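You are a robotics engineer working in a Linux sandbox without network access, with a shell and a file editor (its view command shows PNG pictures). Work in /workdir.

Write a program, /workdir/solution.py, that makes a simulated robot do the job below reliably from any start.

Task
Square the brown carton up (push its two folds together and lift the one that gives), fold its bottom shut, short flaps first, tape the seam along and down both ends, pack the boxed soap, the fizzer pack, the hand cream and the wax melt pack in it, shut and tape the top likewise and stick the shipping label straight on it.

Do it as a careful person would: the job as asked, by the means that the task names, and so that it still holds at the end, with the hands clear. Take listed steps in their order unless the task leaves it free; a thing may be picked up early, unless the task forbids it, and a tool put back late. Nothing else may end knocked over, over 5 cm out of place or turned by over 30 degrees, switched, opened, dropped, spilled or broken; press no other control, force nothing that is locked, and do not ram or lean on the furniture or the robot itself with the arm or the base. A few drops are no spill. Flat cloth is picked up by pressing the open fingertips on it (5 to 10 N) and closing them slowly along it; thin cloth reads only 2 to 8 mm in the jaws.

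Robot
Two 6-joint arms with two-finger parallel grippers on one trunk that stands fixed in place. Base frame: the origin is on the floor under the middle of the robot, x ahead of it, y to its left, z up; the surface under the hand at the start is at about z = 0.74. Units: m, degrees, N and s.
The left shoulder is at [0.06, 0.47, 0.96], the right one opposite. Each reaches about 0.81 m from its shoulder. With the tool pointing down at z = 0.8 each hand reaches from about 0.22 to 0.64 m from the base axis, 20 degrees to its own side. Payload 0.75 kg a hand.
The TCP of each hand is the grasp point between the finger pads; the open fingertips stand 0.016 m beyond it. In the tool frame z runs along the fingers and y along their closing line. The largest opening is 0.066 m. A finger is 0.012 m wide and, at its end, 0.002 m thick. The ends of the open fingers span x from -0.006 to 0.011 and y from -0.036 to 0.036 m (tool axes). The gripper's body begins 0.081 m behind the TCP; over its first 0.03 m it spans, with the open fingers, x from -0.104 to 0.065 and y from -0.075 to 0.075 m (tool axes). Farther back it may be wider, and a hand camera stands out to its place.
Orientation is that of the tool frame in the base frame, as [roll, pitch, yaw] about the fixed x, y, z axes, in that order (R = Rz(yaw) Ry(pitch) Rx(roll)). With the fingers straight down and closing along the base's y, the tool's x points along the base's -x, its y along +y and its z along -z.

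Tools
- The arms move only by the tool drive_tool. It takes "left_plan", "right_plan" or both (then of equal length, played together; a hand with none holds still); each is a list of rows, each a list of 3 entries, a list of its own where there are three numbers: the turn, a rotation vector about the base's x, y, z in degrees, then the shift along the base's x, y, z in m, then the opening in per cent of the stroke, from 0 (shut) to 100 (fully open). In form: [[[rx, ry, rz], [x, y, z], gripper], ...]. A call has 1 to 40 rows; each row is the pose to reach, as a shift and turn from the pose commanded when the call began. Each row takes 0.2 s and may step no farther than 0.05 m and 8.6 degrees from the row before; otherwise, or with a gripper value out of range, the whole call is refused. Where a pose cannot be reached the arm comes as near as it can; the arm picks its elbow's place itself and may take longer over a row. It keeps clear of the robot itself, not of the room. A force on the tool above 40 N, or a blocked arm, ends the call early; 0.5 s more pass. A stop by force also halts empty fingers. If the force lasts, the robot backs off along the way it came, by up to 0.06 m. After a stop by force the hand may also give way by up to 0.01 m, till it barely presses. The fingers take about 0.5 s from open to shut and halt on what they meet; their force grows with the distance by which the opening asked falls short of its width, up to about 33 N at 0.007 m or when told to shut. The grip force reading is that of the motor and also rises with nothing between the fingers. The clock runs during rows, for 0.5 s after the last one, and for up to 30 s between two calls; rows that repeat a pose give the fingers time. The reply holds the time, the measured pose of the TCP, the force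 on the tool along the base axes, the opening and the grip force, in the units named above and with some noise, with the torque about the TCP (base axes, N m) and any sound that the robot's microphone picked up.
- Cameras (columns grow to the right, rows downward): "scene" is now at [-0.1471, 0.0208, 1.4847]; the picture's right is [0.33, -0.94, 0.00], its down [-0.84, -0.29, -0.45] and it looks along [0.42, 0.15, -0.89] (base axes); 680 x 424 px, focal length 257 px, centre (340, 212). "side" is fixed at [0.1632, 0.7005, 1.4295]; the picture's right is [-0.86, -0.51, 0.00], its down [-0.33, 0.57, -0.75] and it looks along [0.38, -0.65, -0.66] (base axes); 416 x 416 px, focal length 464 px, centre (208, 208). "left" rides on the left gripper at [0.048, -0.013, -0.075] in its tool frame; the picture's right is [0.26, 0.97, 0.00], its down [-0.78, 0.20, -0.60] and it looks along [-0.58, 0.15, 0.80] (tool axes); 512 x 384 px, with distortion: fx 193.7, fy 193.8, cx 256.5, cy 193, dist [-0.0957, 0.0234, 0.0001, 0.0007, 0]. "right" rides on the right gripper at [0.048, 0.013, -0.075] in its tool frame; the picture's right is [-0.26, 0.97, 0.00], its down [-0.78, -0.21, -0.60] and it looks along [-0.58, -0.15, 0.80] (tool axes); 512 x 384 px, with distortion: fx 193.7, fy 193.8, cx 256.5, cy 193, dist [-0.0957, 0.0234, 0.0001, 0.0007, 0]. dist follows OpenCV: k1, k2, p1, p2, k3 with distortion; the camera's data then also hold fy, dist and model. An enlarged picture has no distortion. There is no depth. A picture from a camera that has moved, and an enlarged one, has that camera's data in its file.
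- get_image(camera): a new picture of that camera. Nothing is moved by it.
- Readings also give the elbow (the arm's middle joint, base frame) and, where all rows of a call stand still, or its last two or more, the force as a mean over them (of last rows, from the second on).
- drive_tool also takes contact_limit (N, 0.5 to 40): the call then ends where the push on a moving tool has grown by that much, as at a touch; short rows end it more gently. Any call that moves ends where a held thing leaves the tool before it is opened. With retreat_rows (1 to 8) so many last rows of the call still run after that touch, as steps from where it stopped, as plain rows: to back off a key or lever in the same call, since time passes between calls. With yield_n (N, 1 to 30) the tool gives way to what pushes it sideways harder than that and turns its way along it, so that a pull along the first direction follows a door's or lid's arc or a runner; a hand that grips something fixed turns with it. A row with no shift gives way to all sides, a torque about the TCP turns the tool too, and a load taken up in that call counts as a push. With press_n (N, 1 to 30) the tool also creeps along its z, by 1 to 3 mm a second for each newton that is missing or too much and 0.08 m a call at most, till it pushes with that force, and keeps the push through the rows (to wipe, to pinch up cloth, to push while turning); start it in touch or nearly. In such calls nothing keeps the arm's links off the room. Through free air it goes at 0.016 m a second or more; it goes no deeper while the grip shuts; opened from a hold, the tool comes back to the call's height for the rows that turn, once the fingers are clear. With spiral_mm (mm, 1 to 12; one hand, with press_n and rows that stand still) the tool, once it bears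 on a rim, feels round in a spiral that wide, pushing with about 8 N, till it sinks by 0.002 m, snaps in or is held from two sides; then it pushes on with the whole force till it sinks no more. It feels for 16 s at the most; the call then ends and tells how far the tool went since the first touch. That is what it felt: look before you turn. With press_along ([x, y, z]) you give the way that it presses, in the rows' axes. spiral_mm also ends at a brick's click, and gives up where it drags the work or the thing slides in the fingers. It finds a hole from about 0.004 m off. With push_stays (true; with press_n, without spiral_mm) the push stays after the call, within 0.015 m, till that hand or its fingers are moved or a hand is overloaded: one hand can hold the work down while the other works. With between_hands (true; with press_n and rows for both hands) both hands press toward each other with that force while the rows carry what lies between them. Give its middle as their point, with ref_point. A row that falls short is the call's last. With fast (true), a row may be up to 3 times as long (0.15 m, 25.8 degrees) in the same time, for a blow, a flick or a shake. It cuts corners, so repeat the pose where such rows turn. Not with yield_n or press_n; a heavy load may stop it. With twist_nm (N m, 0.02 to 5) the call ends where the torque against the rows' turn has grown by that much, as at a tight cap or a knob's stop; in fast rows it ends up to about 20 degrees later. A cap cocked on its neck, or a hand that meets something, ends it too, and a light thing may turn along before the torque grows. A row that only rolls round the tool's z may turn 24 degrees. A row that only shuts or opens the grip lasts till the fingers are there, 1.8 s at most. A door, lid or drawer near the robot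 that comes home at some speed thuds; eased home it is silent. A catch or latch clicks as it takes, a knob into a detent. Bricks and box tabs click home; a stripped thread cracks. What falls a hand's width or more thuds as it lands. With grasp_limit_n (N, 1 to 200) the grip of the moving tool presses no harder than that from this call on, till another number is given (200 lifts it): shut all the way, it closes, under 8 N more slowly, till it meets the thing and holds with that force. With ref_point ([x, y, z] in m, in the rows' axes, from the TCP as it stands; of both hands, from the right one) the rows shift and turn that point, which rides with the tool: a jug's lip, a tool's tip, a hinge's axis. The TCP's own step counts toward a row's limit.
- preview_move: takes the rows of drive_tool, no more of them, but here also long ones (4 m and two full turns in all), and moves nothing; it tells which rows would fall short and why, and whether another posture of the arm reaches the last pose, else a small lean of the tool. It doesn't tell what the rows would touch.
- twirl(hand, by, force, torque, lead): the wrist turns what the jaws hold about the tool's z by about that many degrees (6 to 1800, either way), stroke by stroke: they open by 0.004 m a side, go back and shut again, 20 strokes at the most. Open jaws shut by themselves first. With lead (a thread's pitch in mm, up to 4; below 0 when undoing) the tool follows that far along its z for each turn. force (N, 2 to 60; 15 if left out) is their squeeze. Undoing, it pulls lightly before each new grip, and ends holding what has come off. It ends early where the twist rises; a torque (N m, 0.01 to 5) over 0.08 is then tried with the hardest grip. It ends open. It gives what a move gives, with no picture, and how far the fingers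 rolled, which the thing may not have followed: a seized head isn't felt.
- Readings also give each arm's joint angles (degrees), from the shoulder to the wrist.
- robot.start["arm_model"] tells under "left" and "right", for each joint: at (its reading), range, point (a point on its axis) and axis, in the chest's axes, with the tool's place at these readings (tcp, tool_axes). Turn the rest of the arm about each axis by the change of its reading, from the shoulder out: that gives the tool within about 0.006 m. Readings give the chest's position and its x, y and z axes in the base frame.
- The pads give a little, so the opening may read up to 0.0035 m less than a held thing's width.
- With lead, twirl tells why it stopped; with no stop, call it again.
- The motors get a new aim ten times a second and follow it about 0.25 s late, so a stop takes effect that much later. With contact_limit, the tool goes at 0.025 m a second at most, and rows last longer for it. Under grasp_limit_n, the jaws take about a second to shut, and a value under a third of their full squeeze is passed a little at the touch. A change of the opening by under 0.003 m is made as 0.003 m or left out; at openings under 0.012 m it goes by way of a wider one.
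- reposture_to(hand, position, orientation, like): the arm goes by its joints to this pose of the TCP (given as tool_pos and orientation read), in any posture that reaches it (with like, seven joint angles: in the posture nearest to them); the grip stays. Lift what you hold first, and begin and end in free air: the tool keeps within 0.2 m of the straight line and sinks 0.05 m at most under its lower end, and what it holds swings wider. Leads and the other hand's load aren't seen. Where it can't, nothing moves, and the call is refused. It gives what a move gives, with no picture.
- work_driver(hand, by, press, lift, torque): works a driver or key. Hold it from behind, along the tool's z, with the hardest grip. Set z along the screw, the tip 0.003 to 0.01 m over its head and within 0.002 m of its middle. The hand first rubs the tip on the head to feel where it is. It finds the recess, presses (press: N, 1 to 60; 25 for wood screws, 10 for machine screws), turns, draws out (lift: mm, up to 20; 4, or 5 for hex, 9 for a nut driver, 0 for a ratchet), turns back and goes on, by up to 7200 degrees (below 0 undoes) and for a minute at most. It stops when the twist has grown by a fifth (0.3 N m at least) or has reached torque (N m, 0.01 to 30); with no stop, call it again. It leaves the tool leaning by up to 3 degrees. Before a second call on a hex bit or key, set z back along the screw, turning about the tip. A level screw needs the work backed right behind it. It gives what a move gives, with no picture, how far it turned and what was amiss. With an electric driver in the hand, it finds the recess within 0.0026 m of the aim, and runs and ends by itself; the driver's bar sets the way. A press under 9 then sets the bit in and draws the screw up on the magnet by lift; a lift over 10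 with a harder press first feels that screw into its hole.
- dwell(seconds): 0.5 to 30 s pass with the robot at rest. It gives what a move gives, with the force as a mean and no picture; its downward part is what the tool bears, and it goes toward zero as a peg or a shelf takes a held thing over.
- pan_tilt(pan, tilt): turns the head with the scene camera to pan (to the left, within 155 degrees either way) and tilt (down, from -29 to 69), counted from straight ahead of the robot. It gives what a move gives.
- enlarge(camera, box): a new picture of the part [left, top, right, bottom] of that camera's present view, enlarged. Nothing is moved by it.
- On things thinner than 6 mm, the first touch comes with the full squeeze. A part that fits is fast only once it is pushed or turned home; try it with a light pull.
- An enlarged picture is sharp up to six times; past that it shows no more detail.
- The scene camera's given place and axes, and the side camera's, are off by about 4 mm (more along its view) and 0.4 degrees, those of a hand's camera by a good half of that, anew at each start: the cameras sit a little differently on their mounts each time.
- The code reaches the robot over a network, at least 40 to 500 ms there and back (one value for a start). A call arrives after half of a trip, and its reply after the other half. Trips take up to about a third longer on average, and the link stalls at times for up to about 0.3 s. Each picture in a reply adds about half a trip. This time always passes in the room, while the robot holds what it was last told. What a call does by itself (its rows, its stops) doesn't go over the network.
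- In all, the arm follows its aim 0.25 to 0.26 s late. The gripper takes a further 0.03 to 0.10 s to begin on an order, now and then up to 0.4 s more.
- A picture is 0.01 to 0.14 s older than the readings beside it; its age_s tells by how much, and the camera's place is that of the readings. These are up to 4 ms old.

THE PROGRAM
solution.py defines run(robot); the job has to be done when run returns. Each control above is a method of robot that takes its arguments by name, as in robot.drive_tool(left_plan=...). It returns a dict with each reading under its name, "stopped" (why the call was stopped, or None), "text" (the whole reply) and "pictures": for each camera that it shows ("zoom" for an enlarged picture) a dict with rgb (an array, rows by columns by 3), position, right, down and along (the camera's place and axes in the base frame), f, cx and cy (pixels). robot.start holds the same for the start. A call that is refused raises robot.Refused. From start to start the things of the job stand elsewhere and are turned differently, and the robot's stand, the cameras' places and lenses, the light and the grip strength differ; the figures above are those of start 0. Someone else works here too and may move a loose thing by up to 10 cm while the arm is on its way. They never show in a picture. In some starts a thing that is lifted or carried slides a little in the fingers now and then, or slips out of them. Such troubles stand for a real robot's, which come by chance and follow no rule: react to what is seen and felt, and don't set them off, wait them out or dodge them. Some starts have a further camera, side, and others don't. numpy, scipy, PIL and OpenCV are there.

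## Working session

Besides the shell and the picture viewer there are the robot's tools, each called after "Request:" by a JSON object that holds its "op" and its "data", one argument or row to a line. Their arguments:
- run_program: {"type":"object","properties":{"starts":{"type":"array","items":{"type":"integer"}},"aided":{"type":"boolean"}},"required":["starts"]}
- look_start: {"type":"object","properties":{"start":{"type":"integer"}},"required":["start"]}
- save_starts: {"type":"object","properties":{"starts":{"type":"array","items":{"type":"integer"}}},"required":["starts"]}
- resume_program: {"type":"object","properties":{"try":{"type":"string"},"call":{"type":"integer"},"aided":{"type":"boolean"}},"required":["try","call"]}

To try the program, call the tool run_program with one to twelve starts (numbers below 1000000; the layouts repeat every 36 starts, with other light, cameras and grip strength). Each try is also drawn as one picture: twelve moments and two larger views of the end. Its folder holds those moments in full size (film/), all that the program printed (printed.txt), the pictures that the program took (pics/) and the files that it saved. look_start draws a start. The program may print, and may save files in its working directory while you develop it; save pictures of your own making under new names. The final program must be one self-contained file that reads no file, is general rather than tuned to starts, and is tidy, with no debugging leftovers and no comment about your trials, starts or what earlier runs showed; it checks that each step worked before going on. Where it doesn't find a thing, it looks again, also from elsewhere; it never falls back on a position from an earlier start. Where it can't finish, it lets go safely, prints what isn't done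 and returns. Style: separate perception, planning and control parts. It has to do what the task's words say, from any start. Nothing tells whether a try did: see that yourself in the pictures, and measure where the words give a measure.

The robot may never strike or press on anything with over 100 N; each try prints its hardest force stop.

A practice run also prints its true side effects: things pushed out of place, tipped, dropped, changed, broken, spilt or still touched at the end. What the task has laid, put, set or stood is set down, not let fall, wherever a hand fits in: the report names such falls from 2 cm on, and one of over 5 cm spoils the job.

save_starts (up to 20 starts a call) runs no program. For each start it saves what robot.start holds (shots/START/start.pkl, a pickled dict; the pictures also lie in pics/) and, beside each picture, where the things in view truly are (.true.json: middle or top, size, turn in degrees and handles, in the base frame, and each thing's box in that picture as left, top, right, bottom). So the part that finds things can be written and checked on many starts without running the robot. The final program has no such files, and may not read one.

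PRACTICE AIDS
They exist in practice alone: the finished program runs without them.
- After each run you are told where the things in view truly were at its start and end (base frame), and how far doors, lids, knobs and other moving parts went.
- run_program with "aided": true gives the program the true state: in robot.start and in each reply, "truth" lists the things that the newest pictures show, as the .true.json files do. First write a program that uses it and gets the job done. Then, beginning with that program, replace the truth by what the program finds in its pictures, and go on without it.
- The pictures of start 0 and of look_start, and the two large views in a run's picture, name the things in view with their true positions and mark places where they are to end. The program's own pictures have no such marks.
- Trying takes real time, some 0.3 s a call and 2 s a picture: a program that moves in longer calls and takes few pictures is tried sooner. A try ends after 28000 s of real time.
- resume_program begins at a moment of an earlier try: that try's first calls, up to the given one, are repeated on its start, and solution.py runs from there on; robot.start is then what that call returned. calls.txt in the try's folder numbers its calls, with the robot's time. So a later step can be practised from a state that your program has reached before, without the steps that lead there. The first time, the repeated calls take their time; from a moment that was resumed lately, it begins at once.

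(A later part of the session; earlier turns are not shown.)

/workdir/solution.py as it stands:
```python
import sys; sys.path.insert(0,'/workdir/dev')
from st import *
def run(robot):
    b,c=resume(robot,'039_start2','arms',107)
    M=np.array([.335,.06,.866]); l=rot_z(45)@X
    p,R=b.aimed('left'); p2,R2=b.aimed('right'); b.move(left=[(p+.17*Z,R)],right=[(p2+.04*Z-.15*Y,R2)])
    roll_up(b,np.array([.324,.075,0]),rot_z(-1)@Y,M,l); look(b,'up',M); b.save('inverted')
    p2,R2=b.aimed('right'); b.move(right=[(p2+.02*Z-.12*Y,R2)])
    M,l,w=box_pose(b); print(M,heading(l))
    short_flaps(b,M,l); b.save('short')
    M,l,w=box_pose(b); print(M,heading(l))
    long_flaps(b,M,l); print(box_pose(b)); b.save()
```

```bash
cd /workdir; cat src/geometry.py src/control.py
```

```text
import numpy as np
from scipy.spatial.transform import Rotation

# ======================================================================
# Geometry and kinematics
# ======================================================================

X, Y, Z = np.eye(3)
HANDS = ("left", "right")
SIDE = {"left": 1, "right": -1}
JOINT_LOW = np.array([-175.0, -104.0, 2.0, -175.0, -105.0, -175.0])
JOINT_HIGH = np.array([175.0, 70.0, 178.0, 175.0, 126.0, 175.0])
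UPPER_ARM = np.array([0.06, 0.0, 0.3])
FOREARM = 0.3
WRIST_TO_TCP = 0.2


class Failure(Exception):
    """A step of the job cannot be carried out."""


def unit(v):
    v = np.asarray(v, float)
    return v / np.linalg.norm(v)


def norm(v):
    return float(np.linalg.norm(v))


def sind(a):
    return np.sin(np.radians(a))


def cosd(a):
    return np.cos(np.radians(a))


def wrap(angle, period=360.0):
    return (angle + period / 2) % period - period / 2


def heading(v):
    return float(np.degrees(np.arctan2(v[1], v[0])))


def rot_z(a):
    c, s = cosd(a), sind(a)
    return np.array([[c, -s, 0], [s, c, 0], [0, 0, 1.0]])


def rot_y(a):
    c, s = cosd(a), sind(a)
    return np.array([[c, 0, s], [0, 1.0, 0], [-s, 0, c]])


def turn(axis, angle=1.0):
    """Rotation by the rotation vector axis * angle, in degrees."""
    return Rotation.from_rotvec(np.radians(np.asarray(axis, float) * angle)).as_matrix()


def rotvec(R):
    return np.degrees(Rotation.from_matrix(R).as_rotvec())


def frame_zx(z, x):
    """Tool axes with the fingers along z and the camera on the side of x."""
    z = unit(z)
    x = unit(x - z * (x @ z))
    return np.column_stack([x, np.cross(z, x), z])


def shoulder(hand):
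    return np.array([0.06, 0.47 * SIDE[hand], 0.96])


def arm_chain(hand, q):
    """Tool position and axes, and a point and the direction of each joint axis."""
    s = -SIDE[hand]
    upper = rot_z(s * q[0]) @ rot_y(q[1])
    elbow = shoulder(hand) + upper @ UPPER_ARM
    fore = upper @ rot_y(q[2])
    wrist = elbow + fore[:, 2] * FOREARM
    hand_axes = fore @ rot_z(s * q[3]) @ rot_y(q[4])
    R = hand_axes @ rot_z(s * q[5])
    points = np.array([shoulder(hand), shoulder(hand), elbow, wrist, wrist, wrist])
    axes = np.array([s * Z, upper[:, 1], upper[:, 1], s * fore[:, 2], hand_axes[:, 1], s * R[:, 2]])
    return wrist + R[:, 2] * WRIST_TO_TCP, R, points, axes


def forward(hand, q):
    return arm_chain(hand, q)[:2]


def jacobian(hand, q, point=None):
    """Shift (m) of a point on the tool and its turn (rad) for a radian of each joint."""
    p, _, points, axes = arm_chain(hand, q)
    return np.vstack([np.cross(axes, (p if point is None else point) - points).T, axes.T])


def postures(hand, p, R):
    """The joint angles that reach a pose: one set for each bend of the wrist, or none."""
    s = -SIDE[hand]
    w = p - R[:, 2] * WRIST_TO_TCP - shoulder(hand)
    a, b, d = norm(UPPER_ARM), FOREARM, norm(w)
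    if not 0.05 < d < a + b - 1e-4:
        return []
    waist = heading(w)
    lean = np.degrees(np.arctan2(np.hypot(w[0], w[1]), w[2]))
    q2 = lean - np.degrees(np.arccos((a * a + d * d - b * b) / (2 * a * d)) + np.arctan2(UPPER_ARM[0], UPPER_ARM[2]))
    q3 = lean + np.degrees(np.arccos((b * b + d * d - a * a) / (2 * b * d))) - q2
    M = (rot_z(waist) @ rot_y(q2 + q3)).T @ R
    bend = np.degrees(np.arccos(np.clip(M[2, 2], -1, 1)))
    return [np.array([s * waist, q2, q3, s * heading(k * M[:, 2]), k * bend, s * heading(k * M[2] * [-1, 1, 0])])
            for k in (1, -1)]


def joint_margin(q):
    return float(min((q - JOINT_LOW).min(), (JOINT_HIGH - q).min()))


def nearest_posture(hand, p, R, like):
    options = postures(hand, p, R)
    if not options:
        raise Failure(f"the {hand} hand cannot reach {np.round(p, 3)}")
    return min(options, key=lambda q: np.abs(q - like).sum())
from geometry import *

# ======================================================================
# Control: soft arms with friction
# ======================================================================

DEADBAND = np.array([0.17, 0.62, 0.40, 0.06, 0.10, 0.18])  # degrees a joint trails its command
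SAG = np.array([0.0, 2.5, 1.2, 0.0, 0.0, 0.0])  # degrees for each metre of the hand's lever
HAND_MASS_CENTRE = np.array([-0.01, 0.0, -0.10])
GIVE = np.array([0.76, 0.30, 0.25, 0.9, 0.4, 2.7])  # degrees a joint yields to a N m
NO_PUSH = np.zeros(3)
STRAIGHT_WRIST = 15.0


class Arms:
    """Moves the hands along true poses, allowing for zero errors, sag and friction of the joints."""

    def __init__(self, robot):
        self.robot = robot
        self.reply = robot.start
        self.zero = {h: np.zeros(6) for h in HANDS}
        self.grip = {h: 100.0 for h in HANDS}
        self.load = {h: (0.0, np.zeros(3)) for h in HANDS}
        self.point = {h: np.zeros(3) for h in HANDS}  # where the hand pushes, in tool axes
        self.aim, self.sent, self.lean, self.trim, self.push = {}, {}, {}, {}, {}
        for h in HANDS:
            self.adopt(h, sagging=True)

    # ---- readings

    def read_pose(self, hand):
        axes = Rotation.from_euler("xyz", self.reply[hand + "_orientation"], degrees=True).as_matrix()
        return np.array(self.reply[hand + "_tool_pos"]), axes

    def read_joints(self, hand):
        q = np.delete(self.reply[hand + "_joint angles"], 2)
        options = postures(hand, *self.read_pose(hand))
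        best = min(options, key=lambda o: np.abs(o - q).sum(), default=q)
        return best if np.abs(best - q).max() < 1 else q

    def joints(self, hand):
        return self.read_joints(hand) + self.zero[hand]

    def pose(self, hand):
        return forward(hand, self.joints(hand))

    def aimed(self, hand):
        return forward(hand, self.aim[hand])

    def width(self, hand):
        return self.reply[hand + "_grip_width"]

    def force(self, hand):
        return np.array(self.reply[hand + "_force"])

    # ---- commands

    def sag(self, hand, q):
        p, R = forward(hand, q)
        weight, centre = self.load[hand]
        return (SAG * jacobian(hand, q, p + R @ HAND_MASS_CENTRE)[2]
                + GIVE * weight * jacobian(hand, q, p + R @ centre)[2])

    def adopt(self, hand, sagging=False):
        """Take the measured pose for the commanded one."""
        q = self.read_joints(hand)
        self.aim[hand] = q + self.zero[hand]
        self.sent[hand] = q + self.sag(hand, q) if sagging else q
        self.lean[hand] = np.zeros(6)
        self.trim[hand] = np.zeros(6)
        self.push[hand] = np.zeros(3)

    def command_rows(self, hand, path):
        """For each step of a path: joints to command, grip, joints aimed at, side of the friction, push."""
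        rows = [(self.sent[hand], self.grip[hand], self.aim[hand], self.lean[hand], self.push[hand])]
        for q, grip, push in path:
            lean = np.clip(rows[-1][3] + (q - rows[-1][2]) / 0.05, -1, 1)
            p, R = forward(hand, q)
            give = GIVE * (push @ jacobian(hand, q, p + R @ self.point[hand])[:3])
            allowance = self.sag(hand, q) + DEADBAND * lean + self.trim[hand] + give
            rows.append((q - self.zero[hand] + allowance, grip, q, lean, push))
        return rows

    @staticmethod
    def smoothed(rows):
        """Split rows that step too far, or change the allowance for friction and load too fast."""
        out = {h: [] for h in rows}
        for i in range(1, len(next(iter(rows.values())))):
            parts = 1
            for h in rows:
                a, b = rows[h][i - 1], rows[h][i]
                (p0, R0), (p1, R1) = forward(h, a[0]), forward(h, b[0])
                parts = max(parts, norm(p1 - p0) / 0.045, norm(rotvec(R1 @ R0.T)) / 8,
                            np.abs(b[0] - b[2] - a[0] + a[2]).max() / 0.65)
            parts = int(np.ceil(parts))
            for h in rows:
                a, b = rows[h][i - 1], rows[h][i]
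                out[h] += [(a[0] + t * (b[0] - a[0]), b[1], a[2] + t * (b[2] - a[2]), b[3], b[4])
                           for t in np.arange(1, parts + 1) / parts]
        return out

    def play(self, paths, hold=1, **options):
        """Run paths {hand: [(joints, grip, push)]} together; False if the robot ended them early."""
        count = max(len(path) for path in paths.values()) + hold
        rows = self.smoothed({h: self.command_rows(h, path + path[-1:] * (count - len(path)))
                              for h, path in paths.items()})
        for first in range(0, len(next(iter(rows.values()))), 40):
            plans = {}
            for h in rows:
                p0, R0 = forward(h, self.sent[h])
                poses = [(*forward(h, row[0]), row[1]) for row in rows[h][first:first + 40]]
                plans[h + "_plan"] = [[rotvec(R @ R0.T).tolist(), (p - p0).tolist(), float(grip)] for p, R, grip in poses]
            self.reply = self.robot.drive_tool(**plans, **options)
            for h in rows:
                self.sent[h], self.grip[h], self.aim[h], self.lean[h], self.push[h] = rows[h][first:first + 40][-1]
            if self.reply["stopped"] or "out of reach" in self.reply["text"]:
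                for h in rows:
                    self.adopt(h)
                return False
        return True

    def line_paths(self, routes, step, swing):
        """Joint paths along straight lines through routes {hand: [(position, axes, grip, push)]}; None keeps a value."""
        now = {h: (*self.aimed(h), self.grip[h], self.push[h]) for h in routes}
        paths = {h: [] for h in routes}
        for i in range(max(len(route) for route in routes.values())):
            goal = {}
            for h, route in routes.items():
                given = tuple(route[min(i, len(route) - 1)]) + (None, None, None)
                goal[h] = [now[h][k] if given[k] is None else given[k] for k in range(4)]
            turns = {h: rotvec(goal[h][1] @ now[h][1].T) for h in routes}
            count = max(max(norm(goal[h][0] - now[h][0]) / step, norm(turns[h]) / swing) for h in routes)
            count = max(1, int(np.ceil(count - 1e-6)))
            for h in routes:
                for part in np.arange(1, count + 1) / count:
                    like = paths[h][-1][0] if paths[h] else self.aim[h]
                    p, push = (now[h][k] + part * (goal[h][k] - now[h][k]) for k in (0, 3))
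                    paths[h].append((nearest_posture(h, p, turn(turns[h], part) @ now[h][1], like), goal[h][2], push))
            now = goal
        return paths

    def move(self, step=0.03, swing=6.0, hold=1, left=None, right=None, **options):
        routes = {h: route for h, route in zip(HANDS, (left, right)) if route is not None}
        return self.play(self.line_paths(routes, step, swing), hold, **options)

    def joint_path(self, hand, start, end, grip):
        samples = [start + t * (end - start) for t in np.linspace(0, 1, 120)]
        poses = [forward(hand, q) for q in samples]
        path, last = [], 0
        for i in range(1, len(samples) - 1):
            (p0, R0), (p1, R1) = poses[last], poses[i + 1]
            if norm(p1 - p0) > 0.03 or np.trace(R1 @ R0.T) < 1 + 2 * cosd(6) or np.abs(samples[i + 1] - samples[last]).max() > 10:
                path.append((samples[i], grip, NO_PUSH))
                last = i
        return path + [(end, grip, NO_PUSH)]

    def bend_over(self, hand, q):
        """Take the wrist through its straight position, which rows cannot follow, to the joint angles q."""
        row = self.command_rows(hand, [(q, self.grip[hand], NO_PUSH)])[-1]
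        p, R = forward(hand, row[0])
        self.reply = self.robot.reposture_to(hand=hand, position=p.tolist(), like=np.insert(row[0], 2, 0).tolist(),
                                             orientation=Rotation.from_matrix(R).as_euler("xyz", degrees=True).tolist())
        self.sent[hand], self.grip[hand], self.aim[hand], self.lean[hand], self.push[hand] = row

    def travel(self, left=None, right=None, hold=1, bend=1):
        """Move by the joints through routes of poses (position, axes[, grip]) or of joint angles."""
        paths = {}
        for h, route in zip(HANDS, (left, right)):
            if route is None:
                continue
            q, grip, paths[h] = self.aim[h], self.grip[h], []
            for goal in route:
                if isinstance(goal, np.ndarray):
                    end = goal
                else:
                    end = nearest_posture(h, goal[0], goal[1], np.array([0, 0, 0, 0, 900.0 * bend, 0]))
                    grip = goal[2] if len(goal) > 2 else grip
                paths[h] += self.joint_path(h, q, end, grip)
                q = end
        for h, path in paths.items():
            straight = [i for i, step in enumerate(path[:-1]) if abs(step[0][4]) < STRAIGHT_WRIST]
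            if straight:
                if straight[0] > 0 and not self.play({h: path[:straight[0]]}, 0):
                    return False
                self.bend_over(h, path[straight[-1] + 1][0])
                paths[h] = path[straight[-1] + 1:]
        return self.play(paths, hold)

    def settle(self, *hands, tolerance=0.001, tries=4):
        """In free air, trim the commands until the hands stand where they were sent."""
        for _ in range(tries):
            off = [h for h in hands if norm(self.pose(h)[0] - self.aimed(h)[0]) > tolerance]
            if not off:
                break
            for h in off:
                error = self.aim[h] - self.joints(h)
                error[np.abs(error) < 0.06] = 0
                self.trim[h] = self.trim[h] + np.clip(error, -1.5, 1.5)
                self.lean[h] = np.where(error != 0, np.sign(error), self.lean[h])
            self.play({h: [(self.aim[h], self.grip[h], NO_PUSH)] for h in off})
```

Request:
{"op": "resume_program", "data": {
  "try": "039_start2",
  "call": 107,
  "aided": true
}}

```text
start 2: the program ran to its end; ended at 304 s after 38 calls; force stops 0; side effects: none; picture: runs/050_start2/film.png
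truly, at the start (base frame, m): brown carton middle [0.343, 0.183, 0.742], turned -87.0 degrees; boxed soap middle [0.705, 0.406, 0.763], turned 171.0 degrees; brown carton inside top [0.298, 0.18, 0.818], turned -87.0 degrees; fizzer pack middle [0.603, 0.423, 0.767], turned 171.0 degrees; hand cream middle [0.69, 0.325, 0.764], turned 171.0 degrees; wax melt pack middle [0.587, 0.344, 0.761], turned 171.0 degrees; shipping label middle [0.366, -0.224, 0.815], turned -88.0 degrees; pink rosette middle [0.488, 0.524, 0.786], turned -90.0 degrees; brown carton back bottom flap middle [0.262, 0.028, 0.751], turned to 0.0 degrees (shut 90.0, open 0.0); brown carton back wall middle [0.351, 0.033, 0.751], turned to 178.0 degrees (shut 90.0, open 0.0); hat box price card middle [0.562, 0.52, 0.783], turned -90.0 degrees; brown carton back top flap middle [0.44, 0.038, 0.751], turned to 0.0 degrees (shut 90.0, open 0.0); brown carton front bottom flap middle [0.254, 0.178, 0.742], turned to 0.0 degrees (shut 90.0, open 0.0); brown carton left bottom flap middle [0.256, 0.213, 0.748], turned to 0.0 degrees (shut 90.0, open 0.0); greeting card pick middle [0.628, 0.522, 0.805], turned -90.0 degrees; brown carton left wall middle [0.341, 0.218, 0.748], turned to 2.0 degrees (shut 90.0, open 0.0)
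truly, at the end (base frame, m): brown carton middle [0.28, 0.119, 0.866], turned -137.0 degrees; boxed soap middle [0.705, 0.406, 0.763], turned 171.0 degrees; brown carton inside top [0.332, 0.063, 0.911], turned -137.0 degrees; fizzer pack middle [0.603, 0.423, 0.767], turned 171.0 degrees; hand cream middle [0.69, 0.325, 0.764], turned 171.0 degrees; wax melt pack middle [0.587, 0.344, 0.761], turned 171.0 degrees; shipping label middle [0.366, -0.224, 0.815], turned -88.0 degrees; brown carton front bottom flap middle [0.301, 0.097, 0.94], turned to 53.1 degrees (shut 90.0, open 0.0); brown carton back bottom flap middle [0.359, 0.025, 0.94], turned to 53.1 degrees (shut 90.0, open 0.0); brown carton right bottom flap middle [0.277, 0.009, 0.913], turned to 89.6 degrees (shut 90.0, open 0.0); brown carton left bottom flap middle [0.383, 0.113, 0.914], turned to 89.2 degrees (shut 90.0, open 0.0); brown carton back wall middle [0.38, 0.003, 0.866], turned to 92.6 degrees (shut 90.0, open 0.0); brown carton right wall middle [0.248, -0.016, 0.866], turned to 87.4 degrees (shut 90.0, open 0.0); brown carton left wall middle [0.412, 0.137, 0.866], turned to 87.4 degrees (shut 90.0, open 0.0); brown carton front top flap middle [0.28, 0.119, 0.778], turned to 0.2 degrees (shut 90.0, open 0.0); brown carton back top flap middle [0.379, 0.003, 0.778], turned to 1.3 degrees (shut 90.0, open 0.0)
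truly, parts that move: brown carton back bottom flap turns from 90 (shut) to 0 (open) degrees: 0 at the start, -6.3 to 90.3 on the way, 53.1 at the end; brown carton back wall turns from 90 (shut) to 0 (open) degrees: 178 at the start, 92.2 to 178 on the way, 92.6 at the end; brown carton back top flap turns from 90 (shut) to 0 (open) degrees: 0 at the start, 0 to 2.9 on the way, 1.3 at the end; brown carton front bottom flap turns from 90 (shut) to 0 (open) degrees: 0 at the start, -1.5 to 90.3 on the way, 53.1 at the end; brown carton left bottom flap turns from 90 (shut) to 0 (open) degrees: 0 at the start, 0 to 147.2 on the way, 89.2 at the end; brown carton left wall turns from 90 (shut) to 0 (open) degrees: 2 at the start, 2 to 87.8 on the way, 87.4 at the end; brown carton right wall turns from 90 (shut) to 0 (open) degrees: 85.2 at the start, 84.1 to 87.8 on the way, 87.4 at the end; brown carton right bottom flap turns from 90 (shut) to 0 (open) degrees: -0 at the start, -0 to 148.1 on the way, 89.6 at the end
w 0.0031
 r [0.391 0.006 0.989] e [2 0 5] [ 0 -1  0] F [1 2 8] w 0.0025
up carton [0.286, 0.121, 0.866] y-135.0 t90 lew=84.4 riw=84.4
saved inverted call 120
[0.335  0.0615 0.866 ] 45.18074318440903
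over babf=-1.5 carton [0.28, 0.116, 0.866] y-136.0 t90 frbf=-1.5 lebf=147.2 lew=87.4 ribf=148.1 riw=87.4
short babf=-1.5 carton [0.28, 0.116, 0.866] y-136.0 t90 frbf=-1.5 lebf=93.5 lew=87.4 ribf=94.1 riw=87.4
saved short call 132
[0.3315 0.0585 0.866 ] 43.912236159615915
40 babf=37.6 batf=1.1 carton [0.28, 0.119, 0.866] y-137.0 t90 frbf=40.1 lebf=89.0 lew=87.7 ribf=89.6 riw=87.7
90 babf=90.3 batf=2.9 carton [0.281, 0.117, 0.866] y-137.0 t90 frbf=90.3 frtf=-1.6 lebf=90.0 lew=87.8 ribf=90.0 riw=87.8
long babf=53.1 batf=1.3 carton [0.28, 0.119, 0.866] y-137.0 t90 frbf=53.1 lebf=89.2 lew=87.4 ribf=89.6 riw=87.4
(array([0.33  , 0.0605, 0.866 ]), array([0.7312, 0.6822, 0.    ]), array([ 0.6822, -0.7312,  0.    ]))
saved arms call 145
```

```bash
cd /workdir; ls runs/050_start2 runs/050_start2/pics runs/050_start2/film; cat runs/024_start2/solution.py; cat src/vision.py src/survey.py
```

```text
runs/050_start2:
arms.pkl
calls.txt
film
film.png
inverted.pkl
log.pkl
pics
printed.txt
short.pkl
solution.py

runs/050_start2/film:
00_199s.png
01_211s.png
02_211s.png
03_226s.png
04_238s.png
05_252s.png
06_252s.png
07_269s.png
08_285s.png
09_304s.png
10_304s.png
11_304s.png

runs/050_start2/pics:
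137_zoom.json
137_zoom.png
152_zoom.json
152_zoom.png
164_zoom.json
164_zoom.png
167_zoom.json
167_zoom.png
176_zoom.json
176_zoom.png
179_zoom.json
179_zoom.png
182_zoom.json
182_zoom.png
import sys
sys.path.insert(0,'/workdir/dev')
from x import *
def run(robot):
    b=XA(robot); b.restore('/workdir/runs/021_start2/held.pkl')
    g=np.array([0.594,-0.013,0.769]); G=rot_z(-77)
    P=g+G@[-0.045,-0.0175,0.0]; R=tilt_frame(G[:,0],35)
    Rg=G.T@R; pg=G.T@(P-g); ROL=np.array([0.141,-0.051,0])
    com=Rg.T@(np.array([0.02,-0.005,-0.003])-pg)
    def jr(tag):
        q=b.aim['left']; p,R=forward('left',q); print(tag,'qerr',(b.joints('left')-q).round(2),'lev',jacobian('left',q,p+R@com)[2].round(3),'lean',b.lean['left'].round())
    def U(phi): return np.column_stack([-cosd(phi)*Y-sind(phi)*Z,-sind(phi)*Y+cosd(phi)*Z,-X])
    def hand(rol,G2): return rol+G2@(pg-ROL),G2@Rg
    jr('held'); b.load['left']=(5.2,com)
    b.move(left=[(P+np.array([-0.08,0.06,0.16]),R)],step=0.01); b.rep('left'); b.state(); jr(1)
    b.move(left=[hand(np.array([0.37,0.03,0.83]),U(55))],step=0.01,swing=4); b.rep('left'); b.state(); jr(2)
    r0=np.array([0.37,0.0,0.80])
    b.move(left=[hand(r0,U(55))],step=0.01,swing=4)
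    RV=tilt_frame(unit([0.5,1,0]),45)
    H=np.array([0.30,-0.06,0.748])
    b.travel(right=[(at(H+0.05*Z,RV),RV,0)]); b.move(right=[(at(H-0.003*Z,RV),RV)],step=0.01); b.rep('right'); b.state()
    b.save('ready.pkl'); print('calls',b.reply['clock'])
    for y,z,phi in((0,0.772,55),(0,0.764,55),(0.03,0.764,55),(0.12,0.764,55),(0.13,0.80,55),(0.15,0.84,55)):
        r=np.array([0.37,y,z]); ok=b.move(left=[hand(r,U(phi))],step=0.006); b.rep('left'); b.state((y,z)); b.shot(r,45)
        if not ok: break
    b.save()
from control import *
import cv2
from scipy import sparse
from scipy.sparse.linalg import spsolve

# ======================================================================
# Perception: cameras and their calibration
# ======================================================================


class View:
    """A picture with the place, axes (right, down, along) and lens of its camera."""

    def __init__(self, camera, picture):
        self.camera = camera
        self.rgb = np.asarray(picture["rgb"])
        self.place = np.array(picture["position"], float)
        self.axes = Rotation.from_matrix(np.column_stack([picture[k] for k in ("right", "down", "along")])).as_matrix()
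        self.told = self.place, self.axes
        self.joints = None
        self.focal = np.array([picture["f"], picture.get("fy", picture["f"])])
        self.middle = np.array([picture["cx"], picture["cy"]])
        self.dist = np.array(picture.get("dist", np.zeros(5)), float)
        self.size = np.array(self.rgb.shape[1::-1])

    def project(self, points):
        d = (np.asarray(points, float) - self.place) @ self.axes
        depth = np.maximum(d[..., 2], 1e-3)
        x, y = d[..., 0] / depth, d[..., 1] / depth
        k1, k2, p1, p2, k3 = self.dist
        r = x * x + y * y
        s = 1 + k1 * r + k2 * r * r + k3 * r ** 3
        bent = np.stack([x * s + 2 * p1 * x * y + p2 * (r + 2 * x * x), y * s + p1 * (r + 2 * y * y) + 2 * p2 * x * y], -1)
        return self.middle + self.focal * bent

    def own_rays(self, pixels):
        """Unit rays through pixels, in the camera's axes."""
        flat = ((np.asarray(pixels, float) - self.middle) / self.focal).reshape(-1, 1, 2)
        if self.dist.any():
            flat = cv2.undistortPointsIter(flat, np.eye(3), self.dist, None, None, (cv2.TERM_CRITERIA_COUNT, 20, 0))
        rays = np.column_stack([flat[:, 0], np.ones(len(flat))])
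        return (rays / np.linalg.norm(rays, axis=1, keepdims=True)).reshape(np.shape(pixels)[:-1] + (3,))

    def on_plane(self, pixels, point, normal=Z):
        rays = self.own_rays(pixels) @ self.axes.T
        return self.place + rays * ((point - self.place) @ normal / (rays @ normal))[..., None]

    def inside(self, pixels, margin=1):
        return ((pixels > margin) & (pixels < self.size - margin)).all(-1)

    def sample(self, points, image=None):
        """Colours (or values of an image of the picture's size) where a grid of points shows."""
        uv = (self.project(points) - 0.5).astype(np.float32)
        return cv2.remap(self.rgb if image is None else image, uv[..., 0], uv[..., 1], cv2.INTER_LINEAR,
                         borderMode=cv2.BORDER_REPLICATE)


class Cameras:
    """Takes pictures and puts their cameras where they truly are."""

    def __init__(self, robot, arms):
        self.robot, self.arms = robot, arms
        self.error = {camera: np.zeros(6) for camera in HANDS + ("scene",)}  # shift (m) and turn (degrees)
        self.mount, self.whole = {}, None
        for h in HANDS:
            p, R = arms.read_pose(h)
            view = View(h, robot.start["pictures"][h])
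            self.mount[h] = R.T @ (view.place - p), R.T @ view.axes

    def locate(self, view):
        error = self.error[view.camera]
        if view.camera in HANDS:
            p, R = forward(view.camera, view.joints + self.arms.zero[view.camera])
            offset, axes = self.mount[view.camera]
            view.place, view.axes = p + R @ (offset + error[:3]), R @ turn(error[3:]) @ axes
        else:
            view.place, view.axes = view.told[0] + error[:3], turn(error[3:]) @ view.told[1]
        return view

    def take(self, camera, box=None):
        if box is None:
            view = View(camera, self.robot.get_image(camera=camera)["pictures"][camera])
        else:
            view = View(camera, self.robot.enlarge(camera=camera, box=[int(round(b)) for b in box])["pictures"]["zoom"])
        if camera in HANDS:
            offset, axes = self.mount[camera]
            R = view.axes @ axes.T
            view.joints = nearest_posture(camera, view.place - R @ offset, R, self.arms.read_joints(camera))
        elif box is None:
            self.whole = view
        return self.locate(view)

    def close_up(self, point, width):
        """The scene camera's enlarged picture of a patch that wide round a point."""
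        whole = self.locate(self.whole)
        half = min(0.5, whole.focal[0] * width / norm(point - whole.place) / whole.size[0] / 2) * whole.size
        middle = np.clip(whole.project(point), half, whole.size - half)
        return self.take("scene", np.r_[middle - half, middle + half])


def features(view):
    """Rays and descriptors of the picture's distinct spots, leaving out the robot's dark hands."""
    dark = cv2.morphologyEx((view.rgb.max(2) < 70).astype(np.uint8), cv2.MORPH_OPEN, np.ones((7, 7)))
    mask = 1 - cv2.dilate(dark, np.ones((11, 11))) if view.camera in HANDS else None
    grey = cv2.cvtColor(view.rgb, cv2.COLOR_RGB2GRAY)
    spots, marks = cv2.SIFT_create(1200, contrastThreshold=0.02).detectAndCompute(grey, mask)
    if len(spots) < 2:
        return np.zeros((0, 3)), np.zeros((0, 128))
    return view.own_rays(np.array([s.pt for s in spots]) + 0.25), np.sqrt(marks / marks.sum(1, keepdims=True))


def matches(first, second):
    """Pairs of rays, of two pictures, that show the same spot."""
    if min(len(first[0]), len(second[0])) < 10:
        return []
    distance = np.sqrt(np.maximum(2 - 2 * first[1] @ second[1].T, 0))
    best, two = distance.argmin(1), np.partition(distance, 1, axis=1)
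    good = (two[:, 0] < 0.75 * two[:, 1]) & (distance.argmin(0)[best] == np.arange(len(best)))
    a, b = first[0][good], second[0][best[good]]
    if len(a) < 10:
        return []
    _, kept = cv2.findEssentialMat(a[:, :2] / a[:, 2:], b[:, :2] / b[:, 2:], np.eye(3), cv2.RANSAC, 0.999, 0.005)
    if kept is None or kept.sum() < 10:
        return []
    return list(zip(a[kept.ravel() > 0], b[kept.ravel() > 0]))


def tracks(views):
    """Spots seen in three pictures or more: picture, spot and ray of each sighting, and the spots' places."""
    found, parent = [features(view) for view in views], {}

    def root(key):
        while parent.setdefault(key, key) != key:
            key = parent[key]
        return key

    for j, view in enumerate(views):
        for i in range(j):
            if view.camera in HANDS or views[i].camera in HANDS:
                for a, b in matches(found[i], found[j]):
                    parent[root((i, *a))] = root((j, *b))
    groups = {}
    for key in list(parent):
        groups.setdefault(root(key), []).append(key)
    sightings, places = [], []
    for group in groups.values():
        if len(group) < 3 or len({key[0] for key in group}) < len(group):
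            continue
        origins = np.array([views[key[0]].place for key in group])
        rays = np.array([views[key[0]].axes @ key[1:] for key in group])
        across = np.eye(3) - rays[:, :, None] * rays[:, None, :]
        if np.linalg.eigvalsh(across.sum(0))[0] < 0.02:
            continue
        place = np.linalg.solve(across.sum(0), np.einsum("nij,nj->i", across, origins))
        if all(unit(place - o) @ ray > cosd(9) for o, ray in zip(origins, rays)):
            sightings += [(key[0], len(places), *key[1:]) for key in group]
            places.append(place)
    table = np.array(sightings).reshape(-1, 5)
    return table[:, 0].astype(int), table[:, 1].astype(int), table[:, 2:], np.array(places)


def calibrate(cameras, views):
    """Bundle adjustment for the joints' zeros and the cameras' mounts; gives the good sightings of each view."""
    seen_in, spot, own_rays, places = tracks(views)
    if len(places) < 20:
        return np.zeros(len(views), int)
    first = {"left": 0, "right": 12, "scene": 24}
    spread = np.r_[np.tile([1.0, 1.0, 1.0, 2.5, 2.5, 2.5] + [0.003] * 3 + [0.3] * 3, 2), [0.005] * 3, [0.5] * 3,
                   np.concatenate([np.repeat([0.001, 0.18] if v.camera in HANDS else [2e-5, 0.005], 3) for v in views])]
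    values, count, scale = np.zeros(len(spread)), len(spot), np.repeat([1, np.pi / 180], 3)
    for step in range(25):
        for h in HANDS:
            cameras.arms.zero[h], cameras.error[h] = values[first[h]:first[h] + 12].reshape(2, 6).copy()
        cameras.error["scene"] = values[24:30].copy()
        effect = np.zeros((len(views), 6, len(values)))
        for i, view in enumerate(views):
            cameras.locate(view)
            k, own = first[view.camera], 30 + 6 * i
            view.place, view.axes = view.place + values[own:own + 3], turn(values[own + 3:own + 6]) @ view.axes
            effect[i, :, own:own + 6] = np.diag(scale)
            if view.camera in HANDS:
                q = view.joints + cameras.arms.zero[view.camera]
                effect[i, :, k:k + 6] = np.radians(jacobian(view.camera, q, view.place))
                effect[i, :, k + 6:k + 12] = np.kron(np.eye(2), forward(view.camera, q)[1]) * scale
            else:
                effect[i, :, k:k + 6] = np.diag(scale)
        rays = np.einsum("nij,nj->ni", np.array([v.axes for v in views])[seen_in], own_rays)
        towards = places[spot] - np.array([v.place for v in views])[seen_in]
        far = np.linalg.norm(towards, axis=1, keepdims=True)
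        towards /= far
        miss = np.linalg.norm(towards - rays, axis=1)
        weight = 1 / np.hypot(1, miss / max(0.003, 0.05 * 0.7 ** step)) / 0.002
        across = (np.eye(3) - towards[:, :, None] * towards[:, None, :]) / far[:, :, None]
        blocks = np.concatenate([-across, np.cross(np.eye(3), rays[:, None, :]), across], 2) * weight[:, None, None]
        columns = np.hstack([seen_in[:, None] * 6 + np.arange(6), 6 * len(views) + spot[:, None] * 3 + np.arange(3)])
        slope = sparse.csr_matrix((blocks.ravel(), (np.repeat(np.arange(3 * count), 9), np.repeat(columns, 3, 0).ravel())))
        slope = slope @ sparse.block_diag([sparse.csr_matrix(effect.reshape(-1, len(values))), sparse.eye(places.size)])
        prior = np.r_[spread ** -2, np.ones(places.size)]
        pull = slope.T @ ((towards - rays) * weight[:, None]).ravel() + prior * np.r_[values, np.zeros(places.size)]
        change = spsolve((slope.T @ slope + sparse.diags(prior)).tocsc(), -pull)
        values, places = values + change[:len(values)], places + change[len(values):].reshape(-1, 3)
    return np.bincount(seen_in[miss < 0.006], minlength=len(views))
from vision import *

PARK = np.array([-25.0, -15, 100, 0, 85, -25])
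SURVEY_POSTURES = np.array([[13.0, 11, 112, 76, 47, -120], [10, 18, 106, 63, 56, -133], [4, -6, 115, 42, 63, -139],
                            [67, 48, 54, -86, 79, -131], [75, 53, 56, -93, 87, -12], [64, 37, 57, -61, 62, 132],
                            [10, -38, 140, 41, 49, 38], [-7, 23, 107, 81, 87, 49]])
SURVEY_PATCHES = np.array([[0.8, 0.0, 0.88], [0.58, 0.3, 0.76], [0.4, -0.24, 0.79], [0.35, 0.05, 0.74],
                           [0.6, -0.02, 0.76], [0.6, 0.6, 0.79]])


def survey(robot, arms, cameras):
    """Look at the bench from all round, and learn from that where the hands and cameras truly are."""
    arms.reply = robot.pan_tilt(pan=5, tilt=50)
    arms.travel(left=[PARK], right=[PARK])
    cameras.take("scene")
    views = [cameras.close_up(point, 0.45) for point in SURVEY_PATCHES]
    for h in HANDS:
        for posture in SURVEY_POSTURES:
            arms.travel(**{h: [posture]}, hold=2)
            views.append(cameras.take(h))
        arms.travel(**{h: [PARK]})
    support = calibrate(cameras, views)
    for h in HANDS:
        arms.aim[h] = arms.aim[h] + arms.zero[h]
    return views, support
```

View /workdir/runs/050_start2/film.png

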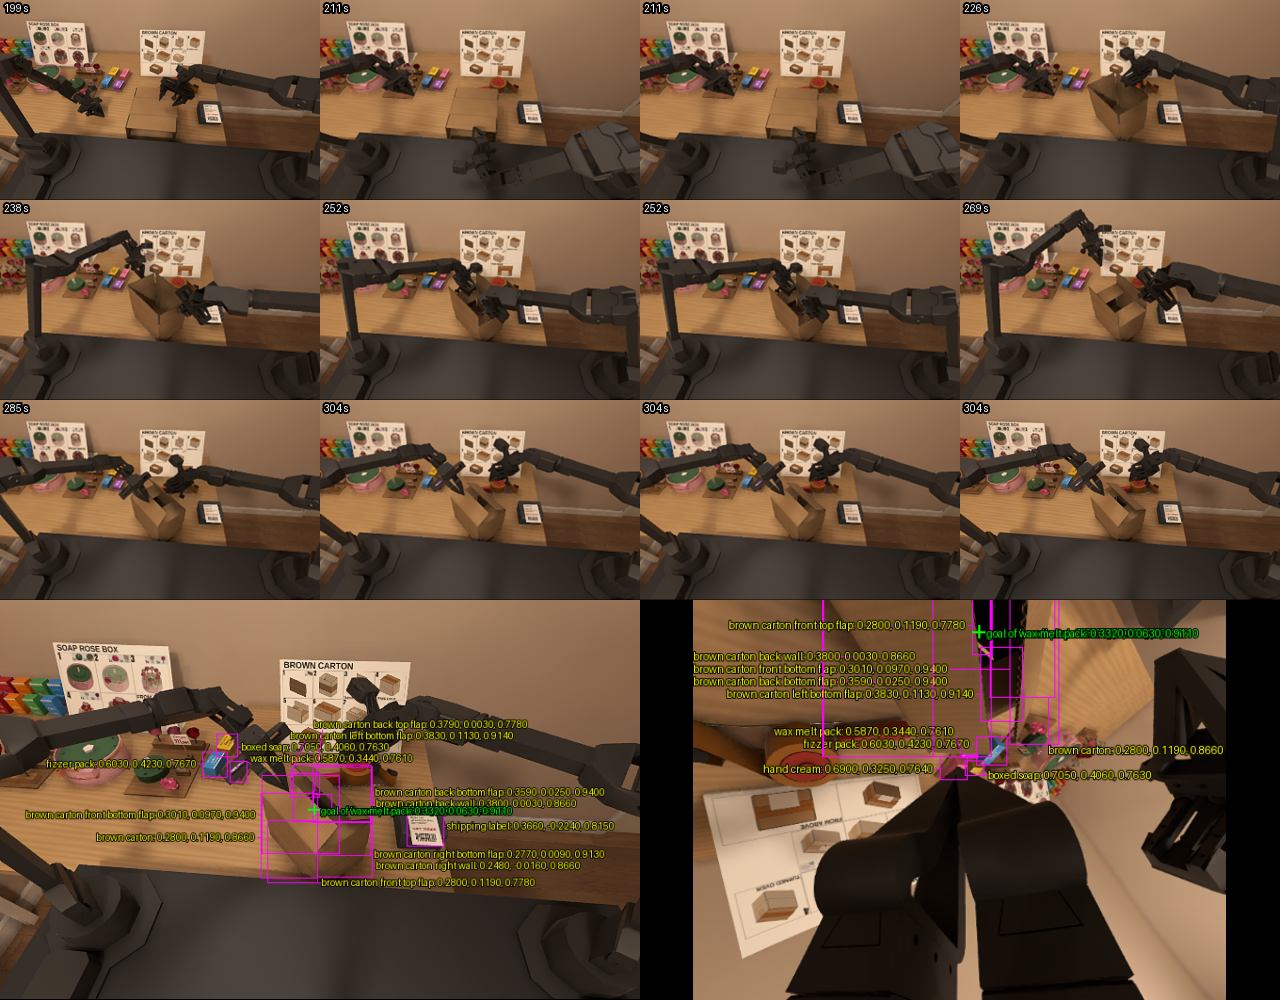

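```bash
cd /workdir; ls runs/026_start2/pics | grep png | head -30; ls runs/024_start2/pics runs/021_start2/pics runs/025_start2/pics| grep png; ls pics | head -30; cat m.py
```

```text
000_left.png
000_right.png
000_scene.png
000_side.png
004_scene.png
005_zoom.png
006_zoom.png
007_zoom.png
008_zoom.png
009_zoom.png
010_zoom.png
013_left.png
015_left.png
017_left.png
020_left.png
023_left.png
026_left.png
028_left.png
031_left.png
035_right.png
038_right.png
040_right.png
043_right.png
046_right.png
049_right.png
051_right.png
054_right.png
057_scene.png
058_scene.png
000_left.png
000_right.png
000_scene.png
000_side.png
005_scene.png
006_zoom.png
007_left.png
012_zoom.png
013_left.png
018_zoom.png
019_side.png
020_left.png
015_left.png
024_scene.png
025_zoom.png
027_zoom.png
029_zoom.png
032_zoom.png
034_zoom.png
036_zoom.png
027_scene.png
028_zoom.png
030_zoom.png
033_zoom.png
035_zoom.png
041_zoom.png
#!/usr/bin/env python3
"""montage: m.py out cols scale files..."""
import sys
from PIL import Image, ImageDraw
out,cols,sc=sys.argv[1],int(sys.argv[2]),float(sys.argv[3])
fs=sys.argv[4:]
ims=[Image.open(f).convert('RGB') for f in fs]
ims=[m.resize((int(m.width*sc),int(m.height*sc)),Image.LANCZOS) for m in ims]
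w=max(m.width for m in ims);h=max(m.height for m in ims)
rows=(len(ims)+cols-1)//cols
W=Image.new('RGB',(w*cols,h*rows))
for i,m in enumerate(ims):
    d=ImageDraw.Draw(m); t=fs[i].split('/')[-1][:-4]
    d.rectangle((0,0,6*len(t)+4,11),fill=(0,0,0)); d.text((2,0),t,fill=(255,255,0))
    W.paste(m,(w*(i%cols),h*(i//cols)))
W.save(out)
```

```bash
cd /workdir; python3 m.py /tmp/a.png 2 1 runs/026_start2/pics/005_zoom.png runs/021_start2/pics/006_zoom.png runs/024_start2/pics/027_zoom.png runs/021_start2/pics/018_zoom.png
```

```text
(no output)
```

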